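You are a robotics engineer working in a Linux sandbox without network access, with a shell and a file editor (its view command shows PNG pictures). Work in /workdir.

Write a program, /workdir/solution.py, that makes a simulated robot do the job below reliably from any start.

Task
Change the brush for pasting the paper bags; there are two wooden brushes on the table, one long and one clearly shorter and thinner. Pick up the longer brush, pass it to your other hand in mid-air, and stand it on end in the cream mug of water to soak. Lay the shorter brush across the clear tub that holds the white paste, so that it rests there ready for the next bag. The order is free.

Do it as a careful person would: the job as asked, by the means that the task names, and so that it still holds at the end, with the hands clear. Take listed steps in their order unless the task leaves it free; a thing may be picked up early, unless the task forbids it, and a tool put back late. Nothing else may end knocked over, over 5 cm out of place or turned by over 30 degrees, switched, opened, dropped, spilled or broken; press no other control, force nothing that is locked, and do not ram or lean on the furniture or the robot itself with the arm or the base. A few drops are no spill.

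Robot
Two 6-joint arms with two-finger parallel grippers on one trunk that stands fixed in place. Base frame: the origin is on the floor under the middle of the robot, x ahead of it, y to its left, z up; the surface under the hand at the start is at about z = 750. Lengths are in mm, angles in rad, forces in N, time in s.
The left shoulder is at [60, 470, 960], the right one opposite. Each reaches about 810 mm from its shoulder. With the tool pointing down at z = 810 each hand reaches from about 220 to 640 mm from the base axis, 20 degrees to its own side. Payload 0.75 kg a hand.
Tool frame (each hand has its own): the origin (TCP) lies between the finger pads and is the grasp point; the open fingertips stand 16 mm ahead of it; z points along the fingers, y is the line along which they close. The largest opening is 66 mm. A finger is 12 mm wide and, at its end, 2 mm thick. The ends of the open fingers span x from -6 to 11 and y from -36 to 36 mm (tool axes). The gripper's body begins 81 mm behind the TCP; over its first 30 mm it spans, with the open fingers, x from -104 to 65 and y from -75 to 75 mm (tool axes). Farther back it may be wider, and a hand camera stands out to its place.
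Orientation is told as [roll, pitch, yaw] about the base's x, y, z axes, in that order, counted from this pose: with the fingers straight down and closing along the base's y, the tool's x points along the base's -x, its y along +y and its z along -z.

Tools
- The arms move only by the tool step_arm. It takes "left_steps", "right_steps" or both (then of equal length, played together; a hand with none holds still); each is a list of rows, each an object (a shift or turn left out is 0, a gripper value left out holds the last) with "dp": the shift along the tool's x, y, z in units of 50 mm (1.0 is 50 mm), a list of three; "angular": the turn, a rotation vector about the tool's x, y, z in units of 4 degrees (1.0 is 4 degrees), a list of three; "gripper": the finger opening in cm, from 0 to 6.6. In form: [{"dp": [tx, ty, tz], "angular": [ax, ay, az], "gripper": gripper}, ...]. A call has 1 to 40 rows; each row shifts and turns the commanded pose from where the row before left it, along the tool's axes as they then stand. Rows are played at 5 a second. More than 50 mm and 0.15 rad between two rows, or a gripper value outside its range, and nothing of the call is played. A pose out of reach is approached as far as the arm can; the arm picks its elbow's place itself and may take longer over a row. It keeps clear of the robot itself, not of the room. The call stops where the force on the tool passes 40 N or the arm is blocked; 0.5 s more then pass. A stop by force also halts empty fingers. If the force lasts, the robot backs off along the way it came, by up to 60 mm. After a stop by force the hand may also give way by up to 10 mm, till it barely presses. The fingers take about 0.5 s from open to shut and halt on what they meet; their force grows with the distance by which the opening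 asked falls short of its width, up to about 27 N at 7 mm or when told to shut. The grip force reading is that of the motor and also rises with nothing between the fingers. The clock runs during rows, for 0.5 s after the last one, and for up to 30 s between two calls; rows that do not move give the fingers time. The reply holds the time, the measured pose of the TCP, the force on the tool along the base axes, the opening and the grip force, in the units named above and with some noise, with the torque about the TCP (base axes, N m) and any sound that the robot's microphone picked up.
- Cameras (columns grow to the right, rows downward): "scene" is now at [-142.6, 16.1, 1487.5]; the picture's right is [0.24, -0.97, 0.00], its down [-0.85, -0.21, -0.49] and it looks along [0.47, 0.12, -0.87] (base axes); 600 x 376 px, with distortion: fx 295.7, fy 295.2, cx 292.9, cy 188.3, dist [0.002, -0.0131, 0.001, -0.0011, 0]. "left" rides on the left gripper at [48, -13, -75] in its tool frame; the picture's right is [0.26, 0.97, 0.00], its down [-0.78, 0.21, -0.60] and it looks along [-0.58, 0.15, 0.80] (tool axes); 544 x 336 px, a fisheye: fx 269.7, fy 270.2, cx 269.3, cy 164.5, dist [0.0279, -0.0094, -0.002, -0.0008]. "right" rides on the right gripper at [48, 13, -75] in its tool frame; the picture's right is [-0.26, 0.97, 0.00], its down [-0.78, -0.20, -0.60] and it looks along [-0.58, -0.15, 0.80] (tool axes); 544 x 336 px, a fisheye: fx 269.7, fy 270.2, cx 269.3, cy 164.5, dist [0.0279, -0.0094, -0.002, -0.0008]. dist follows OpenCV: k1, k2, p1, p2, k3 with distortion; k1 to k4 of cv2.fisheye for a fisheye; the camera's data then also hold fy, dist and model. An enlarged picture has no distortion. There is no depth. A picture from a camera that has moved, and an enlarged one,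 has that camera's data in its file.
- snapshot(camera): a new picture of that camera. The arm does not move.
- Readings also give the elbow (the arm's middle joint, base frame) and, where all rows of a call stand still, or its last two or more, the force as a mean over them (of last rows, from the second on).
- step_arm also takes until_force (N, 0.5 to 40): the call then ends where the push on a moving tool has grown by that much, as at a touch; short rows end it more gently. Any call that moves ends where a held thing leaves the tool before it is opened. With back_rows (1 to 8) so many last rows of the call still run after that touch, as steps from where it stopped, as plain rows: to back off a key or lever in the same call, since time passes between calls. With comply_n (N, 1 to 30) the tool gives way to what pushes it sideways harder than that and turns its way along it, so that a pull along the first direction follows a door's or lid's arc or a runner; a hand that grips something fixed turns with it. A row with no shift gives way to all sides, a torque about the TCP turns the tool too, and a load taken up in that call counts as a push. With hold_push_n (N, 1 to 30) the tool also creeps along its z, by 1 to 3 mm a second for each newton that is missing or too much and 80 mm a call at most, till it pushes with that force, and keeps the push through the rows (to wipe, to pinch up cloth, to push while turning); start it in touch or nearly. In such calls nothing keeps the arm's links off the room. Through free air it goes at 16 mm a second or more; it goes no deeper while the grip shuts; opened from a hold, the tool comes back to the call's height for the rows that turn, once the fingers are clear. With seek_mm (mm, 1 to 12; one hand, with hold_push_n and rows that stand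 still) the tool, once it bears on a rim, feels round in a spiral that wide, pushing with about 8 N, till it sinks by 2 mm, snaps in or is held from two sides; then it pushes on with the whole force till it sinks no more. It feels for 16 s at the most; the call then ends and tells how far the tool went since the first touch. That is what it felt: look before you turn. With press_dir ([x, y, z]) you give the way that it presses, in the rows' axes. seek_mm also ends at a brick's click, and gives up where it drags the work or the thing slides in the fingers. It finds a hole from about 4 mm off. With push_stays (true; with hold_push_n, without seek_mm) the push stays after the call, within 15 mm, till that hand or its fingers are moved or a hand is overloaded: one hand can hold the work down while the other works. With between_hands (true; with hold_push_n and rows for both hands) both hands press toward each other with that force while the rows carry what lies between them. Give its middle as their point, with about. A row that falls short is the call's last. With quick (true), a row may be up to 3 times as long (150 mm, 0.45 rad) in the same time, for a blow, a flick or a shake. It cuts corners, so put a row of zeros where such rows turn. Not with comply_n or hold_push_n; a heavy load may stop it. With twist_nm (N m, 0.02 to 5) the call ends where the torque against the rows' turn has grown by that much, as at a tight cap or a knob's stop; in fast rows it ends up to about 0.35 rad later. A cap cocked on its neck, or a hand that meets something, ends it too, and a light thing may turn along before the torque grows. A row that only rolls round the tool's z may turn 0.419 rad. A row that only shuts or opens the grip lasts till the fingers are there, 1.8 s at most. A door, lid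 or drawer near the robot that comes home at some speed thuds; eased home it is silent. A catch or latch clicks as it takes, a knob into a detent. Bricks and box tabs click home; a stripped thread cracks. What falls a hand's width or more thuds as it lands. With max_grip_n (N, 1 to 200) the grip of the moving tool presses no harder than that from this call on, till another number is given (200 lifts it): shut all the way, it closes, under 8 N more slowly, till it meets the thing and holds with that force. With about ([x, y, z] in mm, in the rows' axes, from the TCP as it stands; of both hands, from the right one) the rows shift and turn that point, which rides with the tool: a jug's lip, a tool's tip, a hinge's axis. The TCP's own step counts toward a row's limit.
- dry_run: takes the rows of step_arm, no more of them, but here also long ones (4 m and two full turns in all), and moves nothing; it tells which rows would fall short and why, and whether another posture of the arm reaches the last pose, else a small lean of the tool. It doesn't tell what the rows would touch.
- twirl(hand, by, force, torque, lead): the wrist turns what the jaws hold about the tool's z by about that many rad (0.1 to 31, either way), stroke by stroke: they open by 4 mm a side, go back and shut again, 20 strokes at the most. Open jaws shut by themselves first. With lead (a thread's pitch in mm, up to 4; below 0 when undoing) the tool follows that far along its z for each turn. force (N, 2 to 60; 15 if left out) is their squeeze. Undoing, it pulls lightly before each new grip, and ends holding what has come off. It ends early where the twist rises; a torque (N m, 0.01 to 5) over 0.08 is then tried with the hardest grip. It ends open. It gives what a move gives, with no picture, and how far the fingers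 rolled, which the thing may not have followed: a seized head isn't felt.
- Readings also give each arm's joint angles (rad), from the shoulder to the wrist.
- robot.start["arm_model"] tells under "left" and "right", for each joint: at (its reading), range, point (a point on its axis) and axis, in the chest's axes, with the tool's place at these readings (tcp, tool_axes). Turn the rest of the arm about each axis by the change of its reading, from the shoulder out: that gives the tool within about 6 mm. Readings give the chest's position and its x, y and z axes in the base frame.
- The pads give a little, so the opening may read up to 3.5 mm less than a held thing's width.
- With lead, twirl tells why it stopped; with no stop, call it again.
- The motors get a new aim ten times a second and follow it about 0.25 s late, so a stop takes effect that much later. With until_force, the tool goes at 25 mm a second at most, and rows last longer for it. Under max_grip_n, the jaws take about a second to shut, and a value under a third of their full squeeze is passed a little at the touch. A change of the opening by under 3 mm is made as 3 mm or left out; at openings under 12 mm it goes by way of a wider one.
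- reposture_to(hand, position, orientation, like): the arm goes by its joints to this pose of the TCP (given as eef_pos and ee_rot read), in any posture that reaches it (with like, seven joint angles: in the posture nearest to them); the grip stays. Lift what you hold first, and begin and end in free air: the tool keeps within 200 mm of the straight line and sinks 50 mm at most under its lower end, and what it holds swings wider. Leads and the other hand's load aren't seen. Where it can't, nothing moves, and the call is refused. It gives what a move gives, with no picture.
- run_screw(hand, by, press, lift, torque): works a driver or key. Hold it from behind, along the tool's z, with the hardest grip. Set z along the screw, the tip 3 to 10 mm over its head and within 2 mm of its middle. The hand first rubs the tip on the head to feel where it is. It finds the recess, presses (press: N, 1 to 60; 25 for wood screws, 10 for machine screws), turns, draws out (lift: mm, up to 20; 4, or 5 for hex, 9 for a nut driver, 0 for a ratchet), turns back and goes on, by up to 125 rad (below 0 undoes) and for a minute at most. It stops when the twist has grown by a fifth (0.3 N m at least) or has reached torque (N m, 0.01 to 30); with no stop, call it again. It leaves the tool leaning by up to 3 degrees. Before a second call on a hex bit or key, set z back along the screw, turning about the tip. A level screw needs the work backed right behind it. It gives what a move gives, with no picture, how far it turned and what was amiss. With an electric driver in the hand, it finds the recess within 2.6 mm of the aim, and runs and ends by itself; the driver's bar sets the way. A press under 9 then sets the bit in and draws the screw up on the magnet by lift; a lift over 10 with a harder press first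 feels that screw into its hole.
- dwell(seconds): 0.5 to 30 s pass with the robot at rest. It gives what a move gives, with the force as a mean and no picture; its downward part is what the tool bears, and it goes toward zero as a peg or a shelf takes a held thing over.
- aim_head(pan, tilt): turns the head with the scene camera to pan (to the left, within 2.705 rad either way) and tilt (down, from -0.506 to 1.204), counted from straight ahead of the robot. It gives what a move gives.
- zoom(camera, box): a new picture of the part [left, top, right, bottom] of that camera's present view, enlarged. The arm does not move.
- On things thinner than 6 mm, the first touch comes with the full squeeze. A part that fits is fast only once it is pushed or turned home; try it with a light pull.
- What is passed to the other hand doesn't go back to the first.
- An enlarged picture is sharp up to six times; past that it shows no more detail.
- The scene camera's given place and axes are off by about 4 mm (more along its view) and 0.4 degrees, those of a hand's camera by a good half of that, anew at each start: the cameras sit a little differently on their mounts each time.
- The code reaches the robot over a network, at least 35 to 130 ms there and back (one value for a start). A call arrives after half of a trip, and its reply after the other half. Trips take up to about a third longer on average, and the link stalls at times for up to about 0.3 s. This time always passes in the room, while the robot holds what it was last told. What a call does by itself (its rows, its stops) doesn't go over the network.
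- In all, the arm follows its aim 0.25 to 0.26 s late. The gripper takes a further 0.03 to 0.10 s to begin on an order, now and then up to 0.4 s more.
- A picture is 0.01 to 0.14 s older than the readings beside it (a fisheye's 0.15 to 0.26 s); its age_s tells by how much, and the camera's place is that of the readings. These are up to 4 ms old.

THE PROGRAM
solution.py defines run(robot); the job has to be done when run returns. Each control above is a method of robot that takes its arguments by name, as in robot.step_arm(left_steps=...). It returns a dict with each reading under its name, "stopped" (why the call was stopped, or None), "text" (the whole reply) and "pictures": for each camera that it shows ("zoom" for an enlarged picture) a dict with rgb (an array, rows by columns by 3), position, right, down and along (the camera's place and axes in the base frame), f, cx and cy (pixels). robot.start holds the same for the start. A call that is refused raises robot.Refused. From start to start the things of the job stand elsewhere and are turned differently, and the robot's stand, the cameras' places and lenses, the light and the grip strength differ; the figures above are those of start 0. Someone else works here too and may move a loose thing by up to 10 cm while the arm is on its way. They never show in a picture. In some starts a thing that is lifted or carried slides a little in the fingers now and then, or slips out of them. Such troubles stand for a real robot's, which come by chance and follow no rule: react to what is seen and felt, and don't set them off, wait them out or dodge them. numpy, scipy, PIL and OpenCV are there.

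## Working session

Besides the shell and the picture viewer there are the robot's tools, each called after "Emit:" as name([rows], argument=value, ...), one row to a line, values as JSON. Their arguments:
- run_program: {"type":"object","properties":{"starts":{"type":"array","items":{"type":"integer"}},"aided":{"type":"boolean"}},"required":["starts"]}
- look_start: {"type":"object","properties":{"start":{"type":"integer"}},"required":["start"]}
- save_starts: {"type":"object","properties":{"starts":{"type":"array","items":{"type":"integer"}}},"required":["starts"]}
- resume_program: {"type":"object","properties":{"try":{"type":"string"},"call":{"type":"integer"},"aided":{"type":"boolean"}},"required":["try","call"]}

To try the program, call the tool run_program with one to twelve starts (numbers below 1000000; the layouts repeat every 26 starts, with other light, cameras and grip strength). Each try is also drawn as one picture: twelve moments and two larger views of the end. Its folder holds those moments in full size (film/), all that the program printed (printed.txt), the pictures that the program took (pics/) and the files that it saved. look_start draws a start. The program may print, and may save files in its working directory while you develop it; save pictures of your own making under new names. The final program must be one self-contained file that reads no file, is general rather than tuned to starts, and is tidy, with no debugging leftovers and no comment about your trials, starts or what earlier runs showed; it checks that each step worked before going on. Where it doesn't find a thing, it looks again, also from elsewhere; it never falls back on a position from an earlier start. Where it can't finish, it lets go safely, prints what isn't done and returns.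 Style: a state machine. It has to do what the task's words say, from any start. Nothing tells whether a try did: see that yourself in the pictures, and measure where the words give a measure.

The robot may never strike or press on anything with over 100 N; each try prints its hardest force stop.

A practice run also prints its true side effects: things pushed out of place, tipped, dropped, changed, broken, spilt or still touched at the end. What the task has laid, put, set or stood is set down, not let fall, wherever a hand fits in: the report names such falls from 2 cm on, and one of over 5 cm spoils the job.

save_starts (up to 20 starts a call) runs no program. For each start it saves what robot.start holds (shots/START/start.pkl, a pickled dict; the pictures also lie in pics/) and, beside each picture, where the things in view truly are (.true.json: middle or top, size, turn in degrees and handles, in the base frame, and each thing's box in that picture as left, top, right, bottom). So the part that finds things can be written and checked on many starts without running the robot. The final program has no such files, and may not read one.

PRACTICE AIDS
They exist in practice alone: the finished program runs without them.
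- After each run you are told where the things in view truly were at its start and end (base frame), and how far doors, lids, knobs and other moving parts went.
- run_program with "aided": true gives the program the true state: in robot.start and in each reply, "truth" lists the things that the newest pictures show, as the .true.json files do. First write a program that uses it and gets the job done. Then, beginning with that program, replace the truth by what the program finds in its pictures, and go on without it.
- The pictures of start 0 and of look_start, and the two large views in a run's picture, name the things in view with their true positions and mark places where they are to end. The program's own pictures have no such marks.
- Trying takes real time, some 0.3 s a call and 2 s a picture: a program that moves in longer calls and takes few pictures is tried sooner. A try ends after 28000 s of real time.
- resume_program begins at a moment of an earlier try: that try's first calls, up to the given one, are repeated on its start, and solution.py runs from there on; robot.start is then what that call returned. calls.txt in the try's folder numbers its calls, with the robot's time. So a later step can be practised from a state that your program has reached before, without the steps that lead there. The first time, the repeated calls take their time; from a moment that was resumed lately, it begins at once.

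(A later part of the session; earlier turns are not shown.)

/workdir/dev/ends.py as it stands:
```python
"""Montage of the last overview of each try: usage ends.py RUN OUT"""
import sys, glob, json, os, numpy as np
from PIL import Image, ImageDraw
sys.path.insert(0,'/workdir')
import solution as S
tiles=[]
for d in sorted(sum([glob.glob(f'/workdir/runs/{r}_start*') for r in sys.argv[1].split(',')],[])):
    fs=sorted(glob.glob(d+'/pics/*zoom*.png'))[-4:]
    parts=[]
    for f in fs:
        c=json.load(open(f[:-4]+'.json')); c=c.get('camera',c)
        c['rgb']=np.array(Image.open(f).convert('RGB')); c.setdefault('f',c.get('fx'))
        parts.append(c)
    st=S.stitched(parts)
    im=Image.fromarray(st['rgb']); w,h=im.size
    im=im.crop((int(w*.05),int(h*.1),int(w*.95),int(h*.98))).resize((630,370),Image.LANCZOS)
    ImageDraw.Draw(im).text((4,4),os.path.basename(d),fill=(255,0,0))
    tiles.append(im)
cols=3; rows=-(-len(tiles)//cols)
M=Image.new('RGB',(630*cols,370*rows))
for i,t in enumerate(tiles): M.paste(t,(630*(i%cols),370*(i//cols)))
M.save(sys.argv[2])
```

View /workdir/dev/ends064.png

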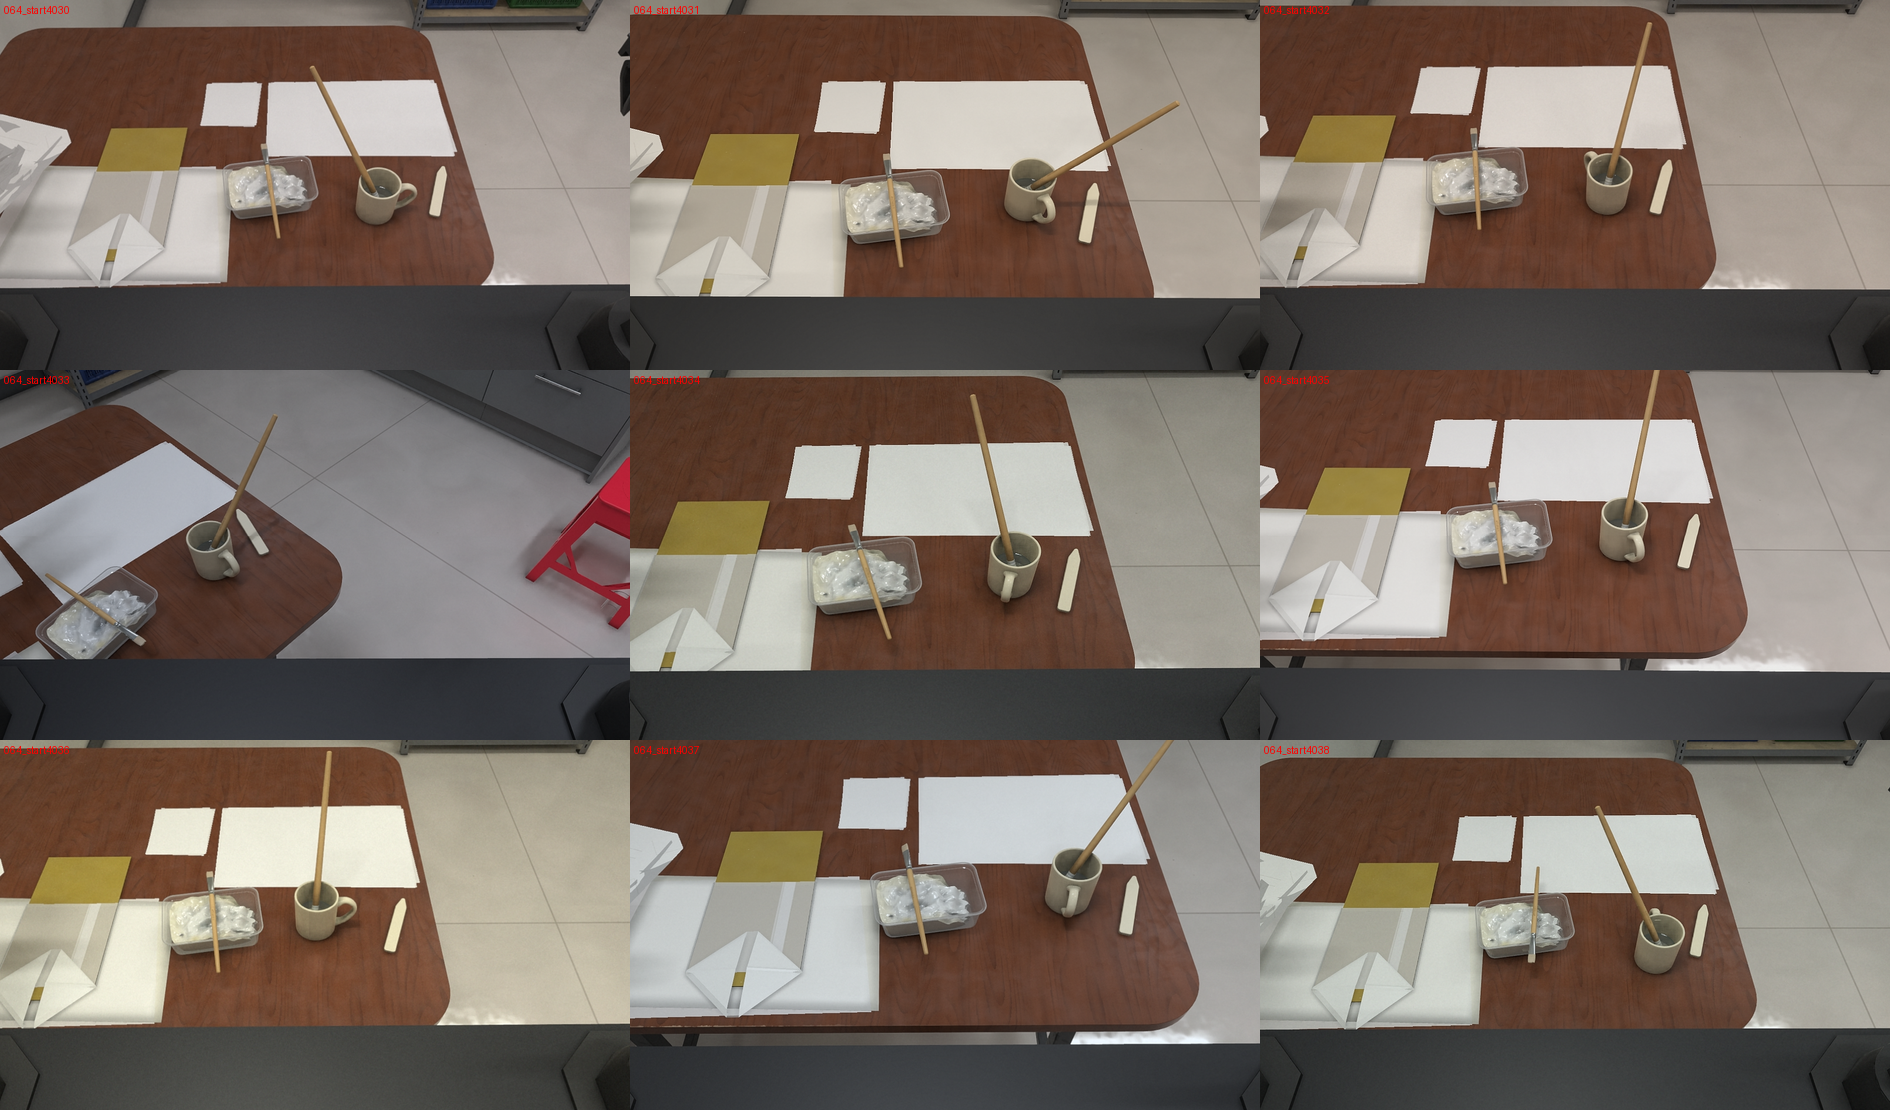

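Emit:
run_program(starts=[4040,4041,4042,4043,4044,4045,4046,4047])

```text
start 4040: the program ran to its end; ended at 149 s after 93 calls; force stops 0; side effects: none; picture: runs/065_start4040/film.png
truly, at the start (base frame, mm): paste brush middle [464.0, 113.0, 811.0], turned 64.0 degrees; mug middle [457.0, -120.0, 797.0], turned 88.0 degrees; narrow brush middle [335.0, -11.0, 755.0], turned -100.0 degrees; paste tub middle [479.0, 113.0, 778.0], turned -81.0 degrees; starch paste middle [474.0, 127.0, 769.0]; half-made paper bag middle [418.0, 408.0, 754.0]; card mat middle [425.0, 412.0, 750.0], its own corners [[288.0, 641.0, 750.0], [276.0, 188.0, 750.0], [559.0, 201.0, 750.0], [575.0, 618.0, 750.0]], 100% lying open; bone folder middle [492.0, -239.0, 753.0], turned -18.0 degrees; paper sheet under the former middle [416.0, 442.0, 751.0], its own corners [[263.0, 668.0, 750.0], [274.0, 199.0, 751.0], [569.0, 239.0, 751.0], [558.0, 660.0, 750.0]], 100% lying open; cardboard former middle [503.0, 409.0, 753.0], turned -90.0 degrees
truly, at the end (base frame, mm): paste brush middle [520.0, -143.0, 898.0], turned 176.0 degrees; mug middle [457.0, -120.0, 797.0], turned 88.0 degrees; narrow brush middle [468.0, 106.0, 810.0], turned 28.0 degrees; paste tub middle [479.0, 114.0, 778.0], turned -81.0 degrees; paper sheet under the former middle [416.0, 442.0, 751.0], its own corners [[263.0, 668.0, 750.0], [274.0, 199.0, 751.0], [569.0, 239.0, 751.0], [558.0, 660.0, 750.0]], 100% lying open; half-made paper bag middle [418.0, 408.0, 754.0]; card mat middle [425.0, 412.0, 750.0], its own corners [[288.0, 641.0, 750.0], [276.0, 188.0, 750.0], [559.0, 201.0, 750.0], [575.0, 618.0, 750.0]], 100% lying open; cardboard former middle [503.0, 409.0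, 753.0], turned -90.0 degrees; bone folder middle [492.0, -239.0, 753.0], turned -18.0 degrees
Done.

start 4041: the program ran to its end; ended at 155 s after 98 calls; force stops 0; side effects: none; picture: runs/065_start4041/film.png
truly, at the start (base frame, mm): paste brush middle [414.0, 163.0, 811.0], turned 64.0 degrees; mug middle [463.0, -100.0, 797.0], turned 177.0 degrees; narrow brush middle [234.0, 76.0, 755.0], turned 100.0 degrees; paste tub middle [429.0, 164.0, 778.0], turned -81.0 degrees; bone folder middle [442.0, -189.0, 753.0], turned -18.0 degrees; starch paste middle [424.0, 177.0, 769.0]; half-made paper bag middle [368.0, 458.0, 754.0]; card mat middle [375.0, 462.0, 750.0], its own corners [[238.0, 691.0, 750.0], [226.0, 238.0, 750.0], [509.0, 251.0, 750.0], [525.0, 668.0, 750.0]], 100% lying open; paper sheet under the former middle [366.0, 492.0, 751.0], its own corners [[213.0, 718.0, 750.0], [224.0, 249.0, 751.0], [519.0, 289.0, 751.0], [508.0, 710.0, 750.0]], 100% lying open
truly, at the end (base frame, mm): paste brush middle [526.0, -149.0, 902.0], turned 137.0 degrees; mug middle [463.0, -100.0, 797.0], turned 177.0 degrees; narrow brush middle [412.0, 157.0, 810.0], turned 9.0 degrees; paste tub middle [428.0, 164.0, 778.0], turned -81.0 degrees; half-made paper bag middle [368.0, 458.0, 754.0]; paper sheet under the former middle [366.0, 492.0, 751.0], its own corners [[213.0, 718.0, 750.0], [224.0, 249.0, 751.0], [519.0, 289.0, 751.0], [508.0, 710.0, 750.0]], 100% lying open; card mat middle [375.0, 462.0, 750.0], its own corners [[238.0, 691.0, 750.0], [226.0, 238.0, 750.0], [509.0, 251.0, 750.0], [525.0, 668.0, 750.0]], 100% lying open; cardboard former middle [453.0, 459.0, 753.0], turned -90.0 degrees; starch paste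 middle [426.0, 175.0, 770.0]; bone folder middle [442.0, -189.0, 753.0], turned -18.0 degrees
Done.

start 4042: the program ran to its end; ended at 152 s after 92 calls; force stops 0; side effects: none; picture: runs/065_start4042/film.png
truly, at the start (base frame, mm): paste brush middle [414.0, 63.0, 811.0], turned 64.0 degrees; mug middle [448.0, -184.0, 797.0], turned 87.0 degrees; narrow brush middle [221.0, -20.0, 755.0], turned -92.0 degrees; paste tub middle [429.0, 64.0, 778.0], turned -81.0 degrees; starch paste middle [424.0, 77.0, 769.0]; half-made paper bag middle [368.0, 358.0, 754.0]; card mat middle [375.0, 362.0, 750.0], its own corners [[238.0, 591.0, 750.0], [226.0, 138.0, 750.0], [509.0, 151.0, 750.0], [525.0, 568.0, 750.0]], 100% lying open; paper sheet under the former middle [366.0, 392.0, 751.0], its own corners [[213.0, 618.0, 750.0], [224.0, 149.0, 751.0], [519.0, 189.0, 751.0], [508.0, 610.0, 750.0]], 100% lying open; cardboard former middle [453.0, 359.0, 753.0], turned -90.0 degrees; bone folder middle [442.0, -289.0, 753.0], turned -18.0 degrees
truly, at the end (base frame, mm): paste brush middle [510.0, -217.0, 898.0], turned 167.0 degrees; mug middle [448.0, -184.0, 797.0], turned 87.0 degrees; narrow brush middle [418.0, 57.0, 810.0], turned 10.0 degrees; paste tub middle [429.0, 64.0, 778.0], turned -81.0 degrees; paper sheet under the former middle [366.0, 392.0, 751.0], its own corners [[213.0, 618.0, 750.0], [224.0, 149.0, 751.0], [519.0, 189.0, 751.0], [508.0, 610.0, 750.0]], 100% lying open; half-made paper bag middle [368.0, 358.0, 754.0]; card mat middle [375.0, 362.0, 750.0], its own corners [[238.0, 591.0, 750.0], [226.0, 138.0, 750.0], [509.0, 151.0, 750.0], [525.0, 568.0, 750.0]], 100% lying open; cardboard former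 middle [453.0, 359.0, 753.0], turned -90.0 degrees; bone folder middle [442.0, -289.0, 753.0], turned -18.0 degrees; paper bag middle [475.0, 711.0, 752.0]; paper bag middle [500.0, 750.0, 782.0]; paper bag middle [478.0, 758.0, 775.0]; paper bag middle [479.0, 753.0, 771.0]; paper bag middle [492.0, 755.0, 778.0]; paper bag middle [478.0, 750.0, 768.0]; paper bag middle [473.0, 749.0, 764.0]
Done.

start 4043: the program ran to its end; ended at 159 s after 98 calls; force stops 0; side effects: none; picture: runs/065_start4043/film.png
truly, at the start (base frame, mm): paste brush middle [514.0, 163.0, 811.0], turned 64.0 degrees; mug middle [525.0, -75.0, 797.0], turned -75.0 degrees; narrow brush middle [357.0, 111.0, 755.0], turned 110.0 degrees; paste tub middle [529.0, 164.0, 778.0], turned -81.0 degrees; bone folder middle [542.0, -189.0, 753.0], turned -18.0 degrees; starch paste middle [524.0, 177.0, 769.0]; half-made paper bag middle [468.0, 458.0, 754.0]; card mat middle [475.0, 462.0, 750.0], its own corners [[338.0, 691.0, 750.0], [326.0, 238.0, 750.0], [609.0, 251.0, 750.0], [625.0, 668.0, 750.0]], 100% lying open; paper sheet under the former middle [466.0, 492.0, 751.0], its own corners [[313.0, 718.0, 750.0], [324.0, 249.0, 751.0], [619.0, 289.0, 751.0], [608.0, 710.0, 750.0]], 100% lying open
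truly, at the end (base frame, mm): paste brush middle [500.0, -119.0, 899.0], turned 68.0 degrees; mug middle [525.0, -75.0, 797.0], turned -74.0 degrees; narrow brush middle [512.0, 156.0, 810.0], turned 6.0 degrees; paste tub middle [529.0, 164.0, 778.0], turned -81.0 degrees; half-made paper bag middle [468.0, 458.0, 754.0]; paper sheet under the former middle [466.0, 492.0, 751.0], its own corners [[313.0, 718.0, 750.0], [324.0, 249.0, 751.0], [619.0, 289.0, 751.0], [608.0, 710.0, 750.0]], 100% lying open; card mat middle [475.0, 462.0, 750.0], its own corners [[338.0, 691.0, 750.0], [326.0, 238.0, 750.0], [609.0, 251.0, 750.0], [625.0, 668.0, 750.0]], 100% lying open; cardboard former middle [553.0, 459.0, 753.0], turned -90.0 degrees
Done.

start 4044: the program ran to its end; ended at 159 s after 102 calls; force stops 0; side effects: none; picture: runs/065_start4044/film.png
truly, at the start (base frame, mm): paste brush middle [414.0, 163.0, 811.0], turned 64.0 degrees; mug middle [384.0, -75.0, 797.0], turned -109.0 degrees; narrow brush middle [243.0, 78.0, 755.0], turned -94.0 degrees; paste tub middle [429.0, 163.0, 778.0], turned -81.0 degrees; bone folder middle [442.0, -189.0, 753.0], turned -18.0 degrees; starch paste middle [424.0, 177.0, 769.0]; half-made paper bag middle [368.0, 458.0, 754.0]; card mat middle [375.0, 462.0, 750.0], its own corners [[238.0, 691.0, 750.0], [226.0, 238.0, 750.0], [509.0, 251.0, 750.0], [525.0, 668.0, 750.0]], 100% lying open; cardboard former middle [453.0, 459.0, 753.0], turned -90.0 degrees; paper sheet under the former middle [366.0, 492.0, 751.0], its own corners [[213.0, 718.0, 750.0], [224.0, 249.0, 751.0], [519.0, 289.0, 751.0], [508.0, 710.0, 750.0]], 100% lying open; spare blank middle [681.0, -34.0, 751.0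], its own corners [[551.0, 178.0, 751.0], [546.0, -242.0, 751.0], [811.0, -245.0, 751.0], [816.0, 175.0, 751.0]], 100% lying open; spare blank middle [683.0, -38.0, 752.0], its own corners [[555.0, 175.0, 752.0], [546.0, -245.0, 752.0], [811.0, -250.0, 752.0], [820.0, 170.0, 752.0]], 100% lying open; spare blank middle [683.0, -35.0, 750.0], its own corners [[556.0, 178.0, 750.0], [546.0, -242.0, 750.0], [811.0, -249.0, 751.0], [821.0, 171.0, 750.0]], 100% lying open; spare blank middle [684.0, -28.0, 751.0], its own corners [[549.0, 181.0, 751.0], [554.0, -239.0, 751.0], [819.0, -237.0, 751.0], [814.0, 183.0, 751.0]], 100% lying open; spare blank middle [687.0, -40.0, 750.0], its own corners [[550.0, 166.0, 750.0], [560.0, -253.0, 750.0], [825.0, -247.0, 750.0], [814.0, 173.0, 750.0]], 100% lying open; spare blank middle [689.0, -28.0, 751.0], its own corners [[553.0, 180.0, 751.0], [560.0, -240.0, 751.0], [825.0, -236.0, 751.0], [818.0, 184.0, 751.0]], 100% lying open
truly, at the end (base frame, mm): paste brush middle [453.0, -46.0, 898.0], turned -171.0 degrees; mug middle [384.0, -75.0, 797.0], turned -109.0 degrees; narrow brush middle [423.0, 159.0, 810.0], turned 8.0 degrees; paste tub middle [429.0, 163.0, 778.0], turned -81.0 degrees; half-made paper bag middle [368.0, 458.0, 754.0]; paper sheet under the former middle [366.0, 492.0, 751.0], its own corners [[213.0, 718.0, 750.0], [224.0, 249.0, 751.0], [519.0, 289.0, 751.0], [508.0, 710.0, 750.0]], 100% lying open; card mat middle [375.0, 462.0, 750.0], its own corners [[238.0, 691.0, 750.0], [226.0, 238.0, 750.0], [509.0, 251.0, 750.0], [525.0, 668.0, 750.0]], 100% lying open; cardboard former middle [453.0, 459.0, 753.0], turned -90.0 degrees; starch paste middle [424.0, 177.0, 769.0]; bone folder middle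 [442.0, -189.0, 753.0], turned -18.0 degrees
Done.

start 4045: the program ran to its end; ended at 174 s after 99 calls; force stops 0; side effects: none; picture: runs/065_start4045/film.png
truly, at the start (base frame, mm): paste brush middle [464.0, 13.0, 811.0], turned 64.0 degrees; mug middle [508.0, -247.0, 797.0], turned 179.0 degrees; narrow brush middle [374.0, -139.0, 755.0], turned -86.0 degrees; paste tub middle [479.0, 13.0, 778.0], turned -81.0 degrees; bone folder middle [492.0, -339.0, 753.0], turned -18.0 degrees; starch paste middle [474.0, 27.0, 769.0]; half-made paper bag middle [418.0, 308.0, 754.0]; card mat middle [425.0, 312.0, 750.0], its own corners [[288.0, 541.0, 750.0], [276.0, 88.0, 750.0], [559.0, 101.0, 750.0], [575.0, 518.0, 750.0]], 100% lying open; paper sheet under the former middle [416.0, 342.0, 751.0], its own corners [[263.0, 568.0, 750.0], [274.0, 99.0, 751.0], [569.0, 139.0, 751.0], [558.0, 560.0, 750.0]], 100% lying open
truly, at the end (base frame, mm): paste brush middle [531.0, -313.0, 902.0], turned 98.0 degrees; mug middle [508.0, -247.0, 797.0], turned 179.0 degrees; narrow brush middle [483.0, 11.0, 810.0], turned 179.0 degrees; paste tub middle [479.0, 13.0, 778.0], turned -81.0 degrees; paper sheet under the former middle [416.0, 342.0, 751.0], its own corners [[263.0, 568.0, 750.0], [274.0, 99.0, 751.0], [569.0, 139.0, 751.0], [558.0, 560.0, 750.0]], 100% lying open; half-made paper bag middle [418.0, 308.0, 754.0]; card mat middle [425.0, 312.0, 750.0], its own corners [[288.0, 541.0, 750.0], [276.0, 88.0, 750.0], [559.0, 101.0, 750.0], [575.0, 518.0, 750.0]], 100% lying open; bone folder middle [492.0, -339.0, 753.0], turned -18.0 degrees; cardboard former middle [503.0, 309.0, 753.0], turned -90.0 degrees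; paper bag middle [525.0, 661.0, 752.0]; paper bag middle [550.0, 700.0, 782.0]; paper bag middle [528.0, 708.0, 775.0]; paper bag middle [529.0, 703.0, 771.0]; paper bag middle [528.0, 700.0, 768.0]; paper bag middle [523.0, 699.0, 764.0]; paper bag middle [542.0, 705.0, 778.0]
Done.

start 4046: the program ran to its end; ended at 151 s after 90 calls; force stops 0; side effects: none; picture: runs/065_start4046/film.png
truly, at the start (base frame, mm): paste brush middle [414.0, 63.0, 811.0], turned 64.0 degrees; mug middle [463.0, -185.0, 797.0], turned 163.0 degrees; narrow brush middle [260.0, -83.0, 755.0], turned 72.0 degrees; paste tub middle [429.0, 64.0, 778.0], turned -81.0 degrees; starch paste middle [424.0, 77.0, 769.0]; bone folder middle [442.0, -289.0, 753.0], turned -18.0 degrees; half-made paper bag middle [368.0, 358.0, 754.0]; card mat middle [375.0, 362.0, 750.0], its own corners [[238.0, 591.0, 750.0], [226.0, 138.0, 750.0], [509.0, 151.0, 750.0], [525.0, 568.0, 750.0]], 100% lying open; cardboard former middle [453.0, 359.0, 753.0], turned -90.0 degrees; paper sheet under the former middle [366.0, 392.0, 751.0], its own corners [[213.0, 618.0, 750.0], [224.0, 149.0, 751.0], [519.0, 189.0, 751.0], [508.0, 610.0, 750.0]], 100% lying open; spare blank middle [681.0, -134.0, 751.0], its own corners [[551.0, 78.0, 751.0], [546.0, -342.0, 751.0], [811.0, -345.0, 751.0], [816.0, 75.0, 751.0]], 100% lying open; spare blank middle [683.0, -137.0, 752.0], its own corners [[555.0, 75.0, 752.0], [546.0, -345.0, 752.0], [811.0, -350.0, 752.0], [820.0, 70.0, 752.0]], 100% lying open; spare blank middle [683.0, -135.0, 750.0], its own corners [[556.0, 78.0, 750.0], [546.0, -342.0, 750.0], [811.0, -348.0, 751.0], [821.0, 71.0, 750.0]], 100% lying open;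 spare blank middle [684.0, -128.0, 751.0], its own corners [[549.0, 81.0, 751.0], [554.0, -339.0, 751.0], [819.0, -336.0, 751.0], [814.0, 84.0, 751.0]], 100% lying open
truly, at the end (base frame, mm): paste brush middle [526.0, -235.0, 898.0], turned 135.0 degrees; mug middle [463.0, -185.0, 797.0], turned 163.0 degrees; narrow brush middle [406.0, 49.0, 810.0], turned 26.0 degrees; paste tub middle [429.0, 64.0, 778.0], turned -81.0 degrees; paper sheet under the former middle [366.0, 392.0, 751.0], its own corners [[213.0, 618.0, 750.0], [224.0, 149.0, 751.0], [519.0, 189.0, 751.0], [508.0, 610.0, 750.0]], 100% lying open; half-made paper bag middle [368.0, 358.0, 754.0]; card mat middle [375.0, 362.0, 750.0], its own corners [[238.0, 591.0, 750.0], [226.0, 138.0, 750.0], [509.0, 151.0, 750.0], [525.0, 568.0, 750.0]], 100% lying open; cardboard former middle [453.0, 359.0, 753.0], turned -90.0 degrees; bone folder middle [442.0, -289.0, 753.0], turned -18.0 degrees; paper bag middle [475.0, 711.0, 752.0]; paper bag middle [500.0, 750.0, 782.0]; paper bag middle [478.0, 758.0, 775.0]; paper bag middle [479.0, 753.0, 771.0]; paper bag middle [492.0, 755.0, 778.0]; paper bag middle [478.0, 750.0, 768.0]; paper bag middle [473.0, 749.0, 764.0]
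Done.

start 4047: the program ran to its end; ended at 170 s after 109 calls; force stops 0; side effects: none; picture: runs/065_start4047/film.png
truly, at the start (base frame, mm): paste brush middle [514.0, 163.0, 811.0], turned 64.0 degrees; mug middle [538.0, -67.0, 797.0], turned 159.0 degrees; narrow brush middle [377.0, 66.0, 755.0], turned -103.0 degrees; paste tub middle [529.0, 163.0, 778.0], turned -81.0 degrees; starch paste middle [524.0, 177.0, 769.0]; bone folder middle [542.0, -189.0, 753.0], turned -18.0 degrees; half-made paper bag middle [468.0, 458.0, 754.0]; card mat middle [475.0, 462.0, 750.0], its own corners [[338.0, 691.0, 750.0], [326.0, 238.0, 750.0], [609.0, 251.0, 750.0], [625.0, 668.0, 750.0]], 100% lying open; paper sheet under the former middle [466.0, 492.0, 751.0], its own corners [[313.0, 718.0, 750.0], [324.0, 249.0, 751.0], [619.0, 289.0, 751.0], [608.0, 710.0, 750.0]], 100% lying open; cardboard former middle [553.0, 459.0, 753.0], turned -90.0 degrees
truly, at the end (base frame, mm): paste brush middle [605.0, -115.0, 902.0], turned 137.0 degrees; mug middle [538.0, -67.0, 797.0], turned 159.0 degrees; narrow brush middle [525.0, 159.0, 810.0], turned 5.0 degrees; paste tub middle [529.0, 163.0, 778.0], turned -81.0 degrees; half-made paper bag middle [468.0, 458.0, 754.0]; paper sheet under the former middle [466.0, 492.0, 751.0], its own corners [[313.0, 718.0, 750.0], [324.0, 249.0, 751.0], [619.0, 289.0, 751.0], [608.0, 710.0, 750.0]], 100% lying open; card mat middle [475.0, 462.0, 750.0], its own corners [[338.0, 691.0, 750.0], [326.0, 238.0, 750.0], [609.0, 251.0, 750.0], [625.0, 668.0, 750.0]], 100% lying open; cardboard former middle [553.0, 459.0, 753.0], turned -90.0 degrees
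pick_narrow: the narrow brush is no longer where it was
Done.
```

```bash
cd /workdir && md5sum solution.py solution_final_v5.py && python3 -m py_compile solution.py && echo compiled && python3 dev/ends.py 065 dev/ends065.png && ls -la dev/ends065.png
```

```text
e94d9fb409eb895686ef027dc5930887  solution.py
e94d9fb409eb895686ef027dc5930887  solution_final_v5.py
compiled
-rw-r--r-- 1 agent agent 2246015 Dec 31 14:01 dev/ends065.png
```

View /workdir/dev/ends065.png

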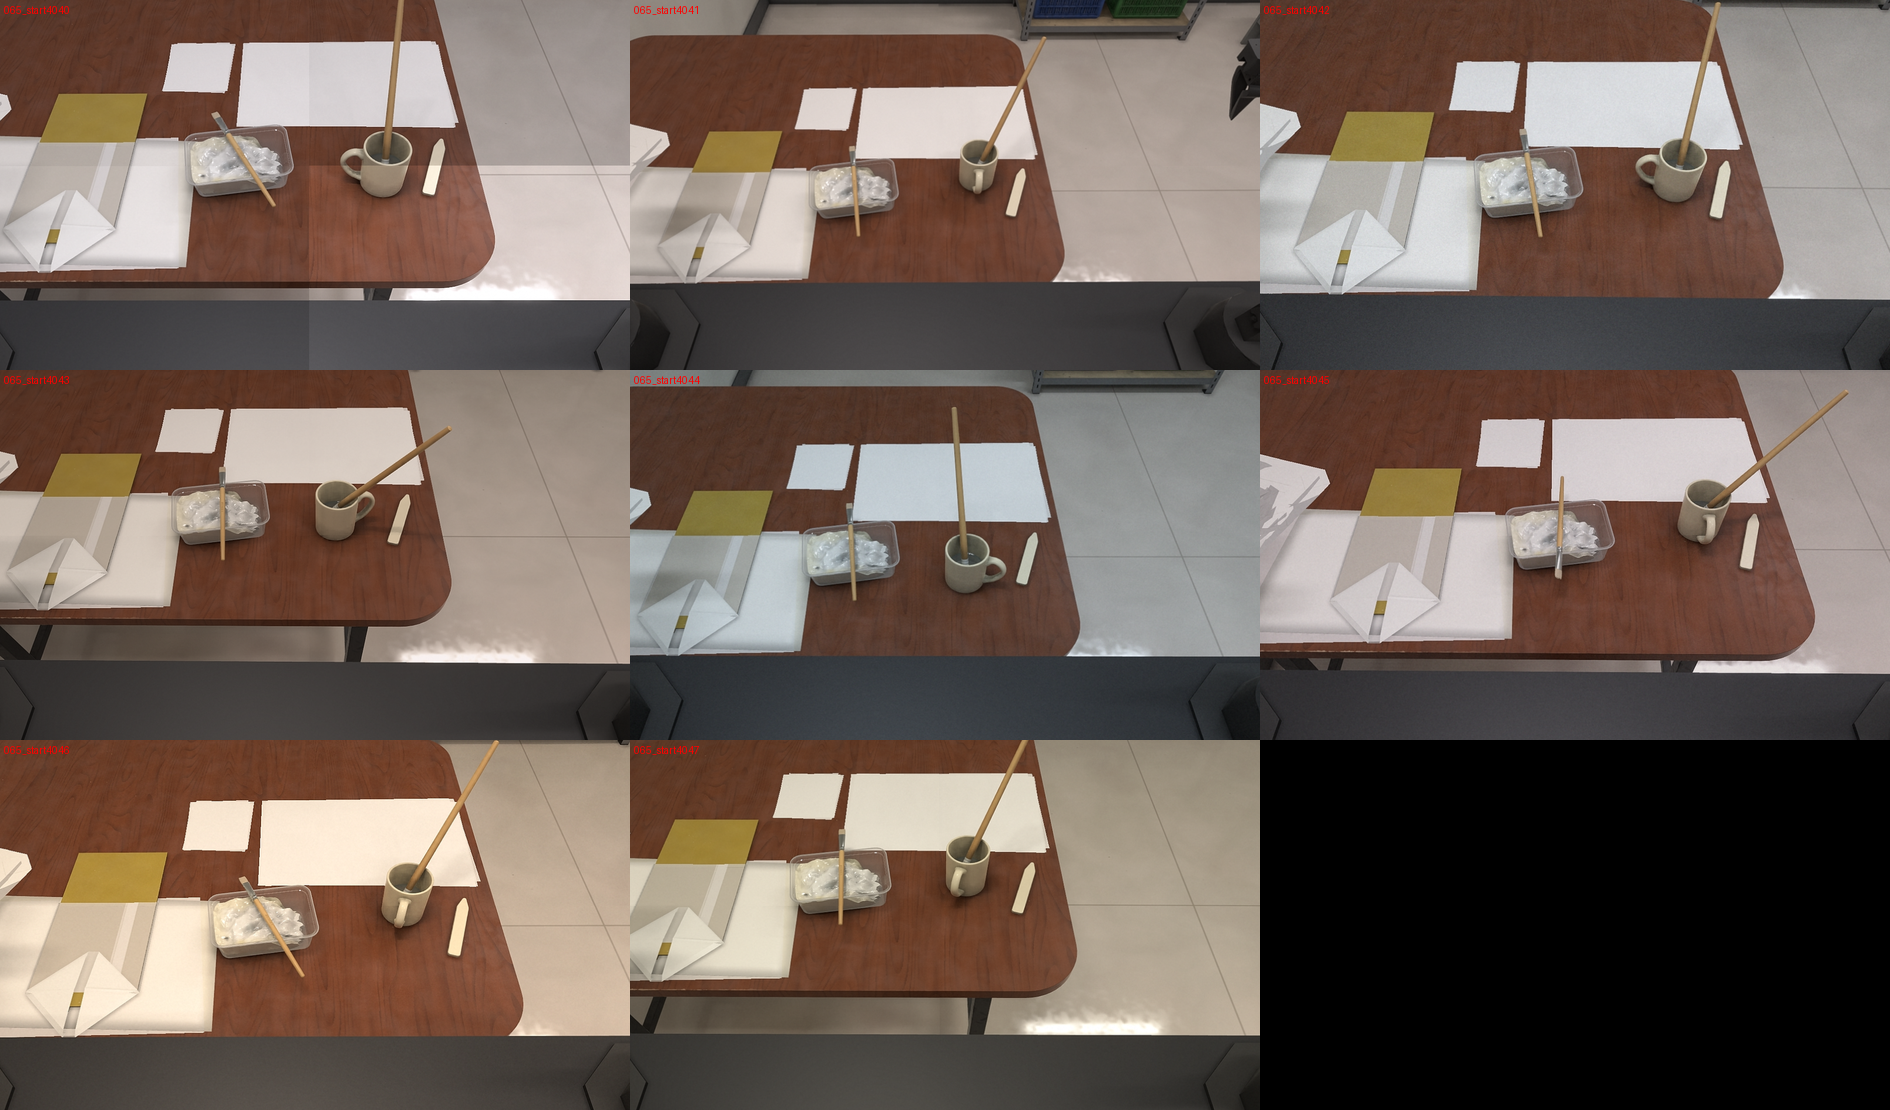

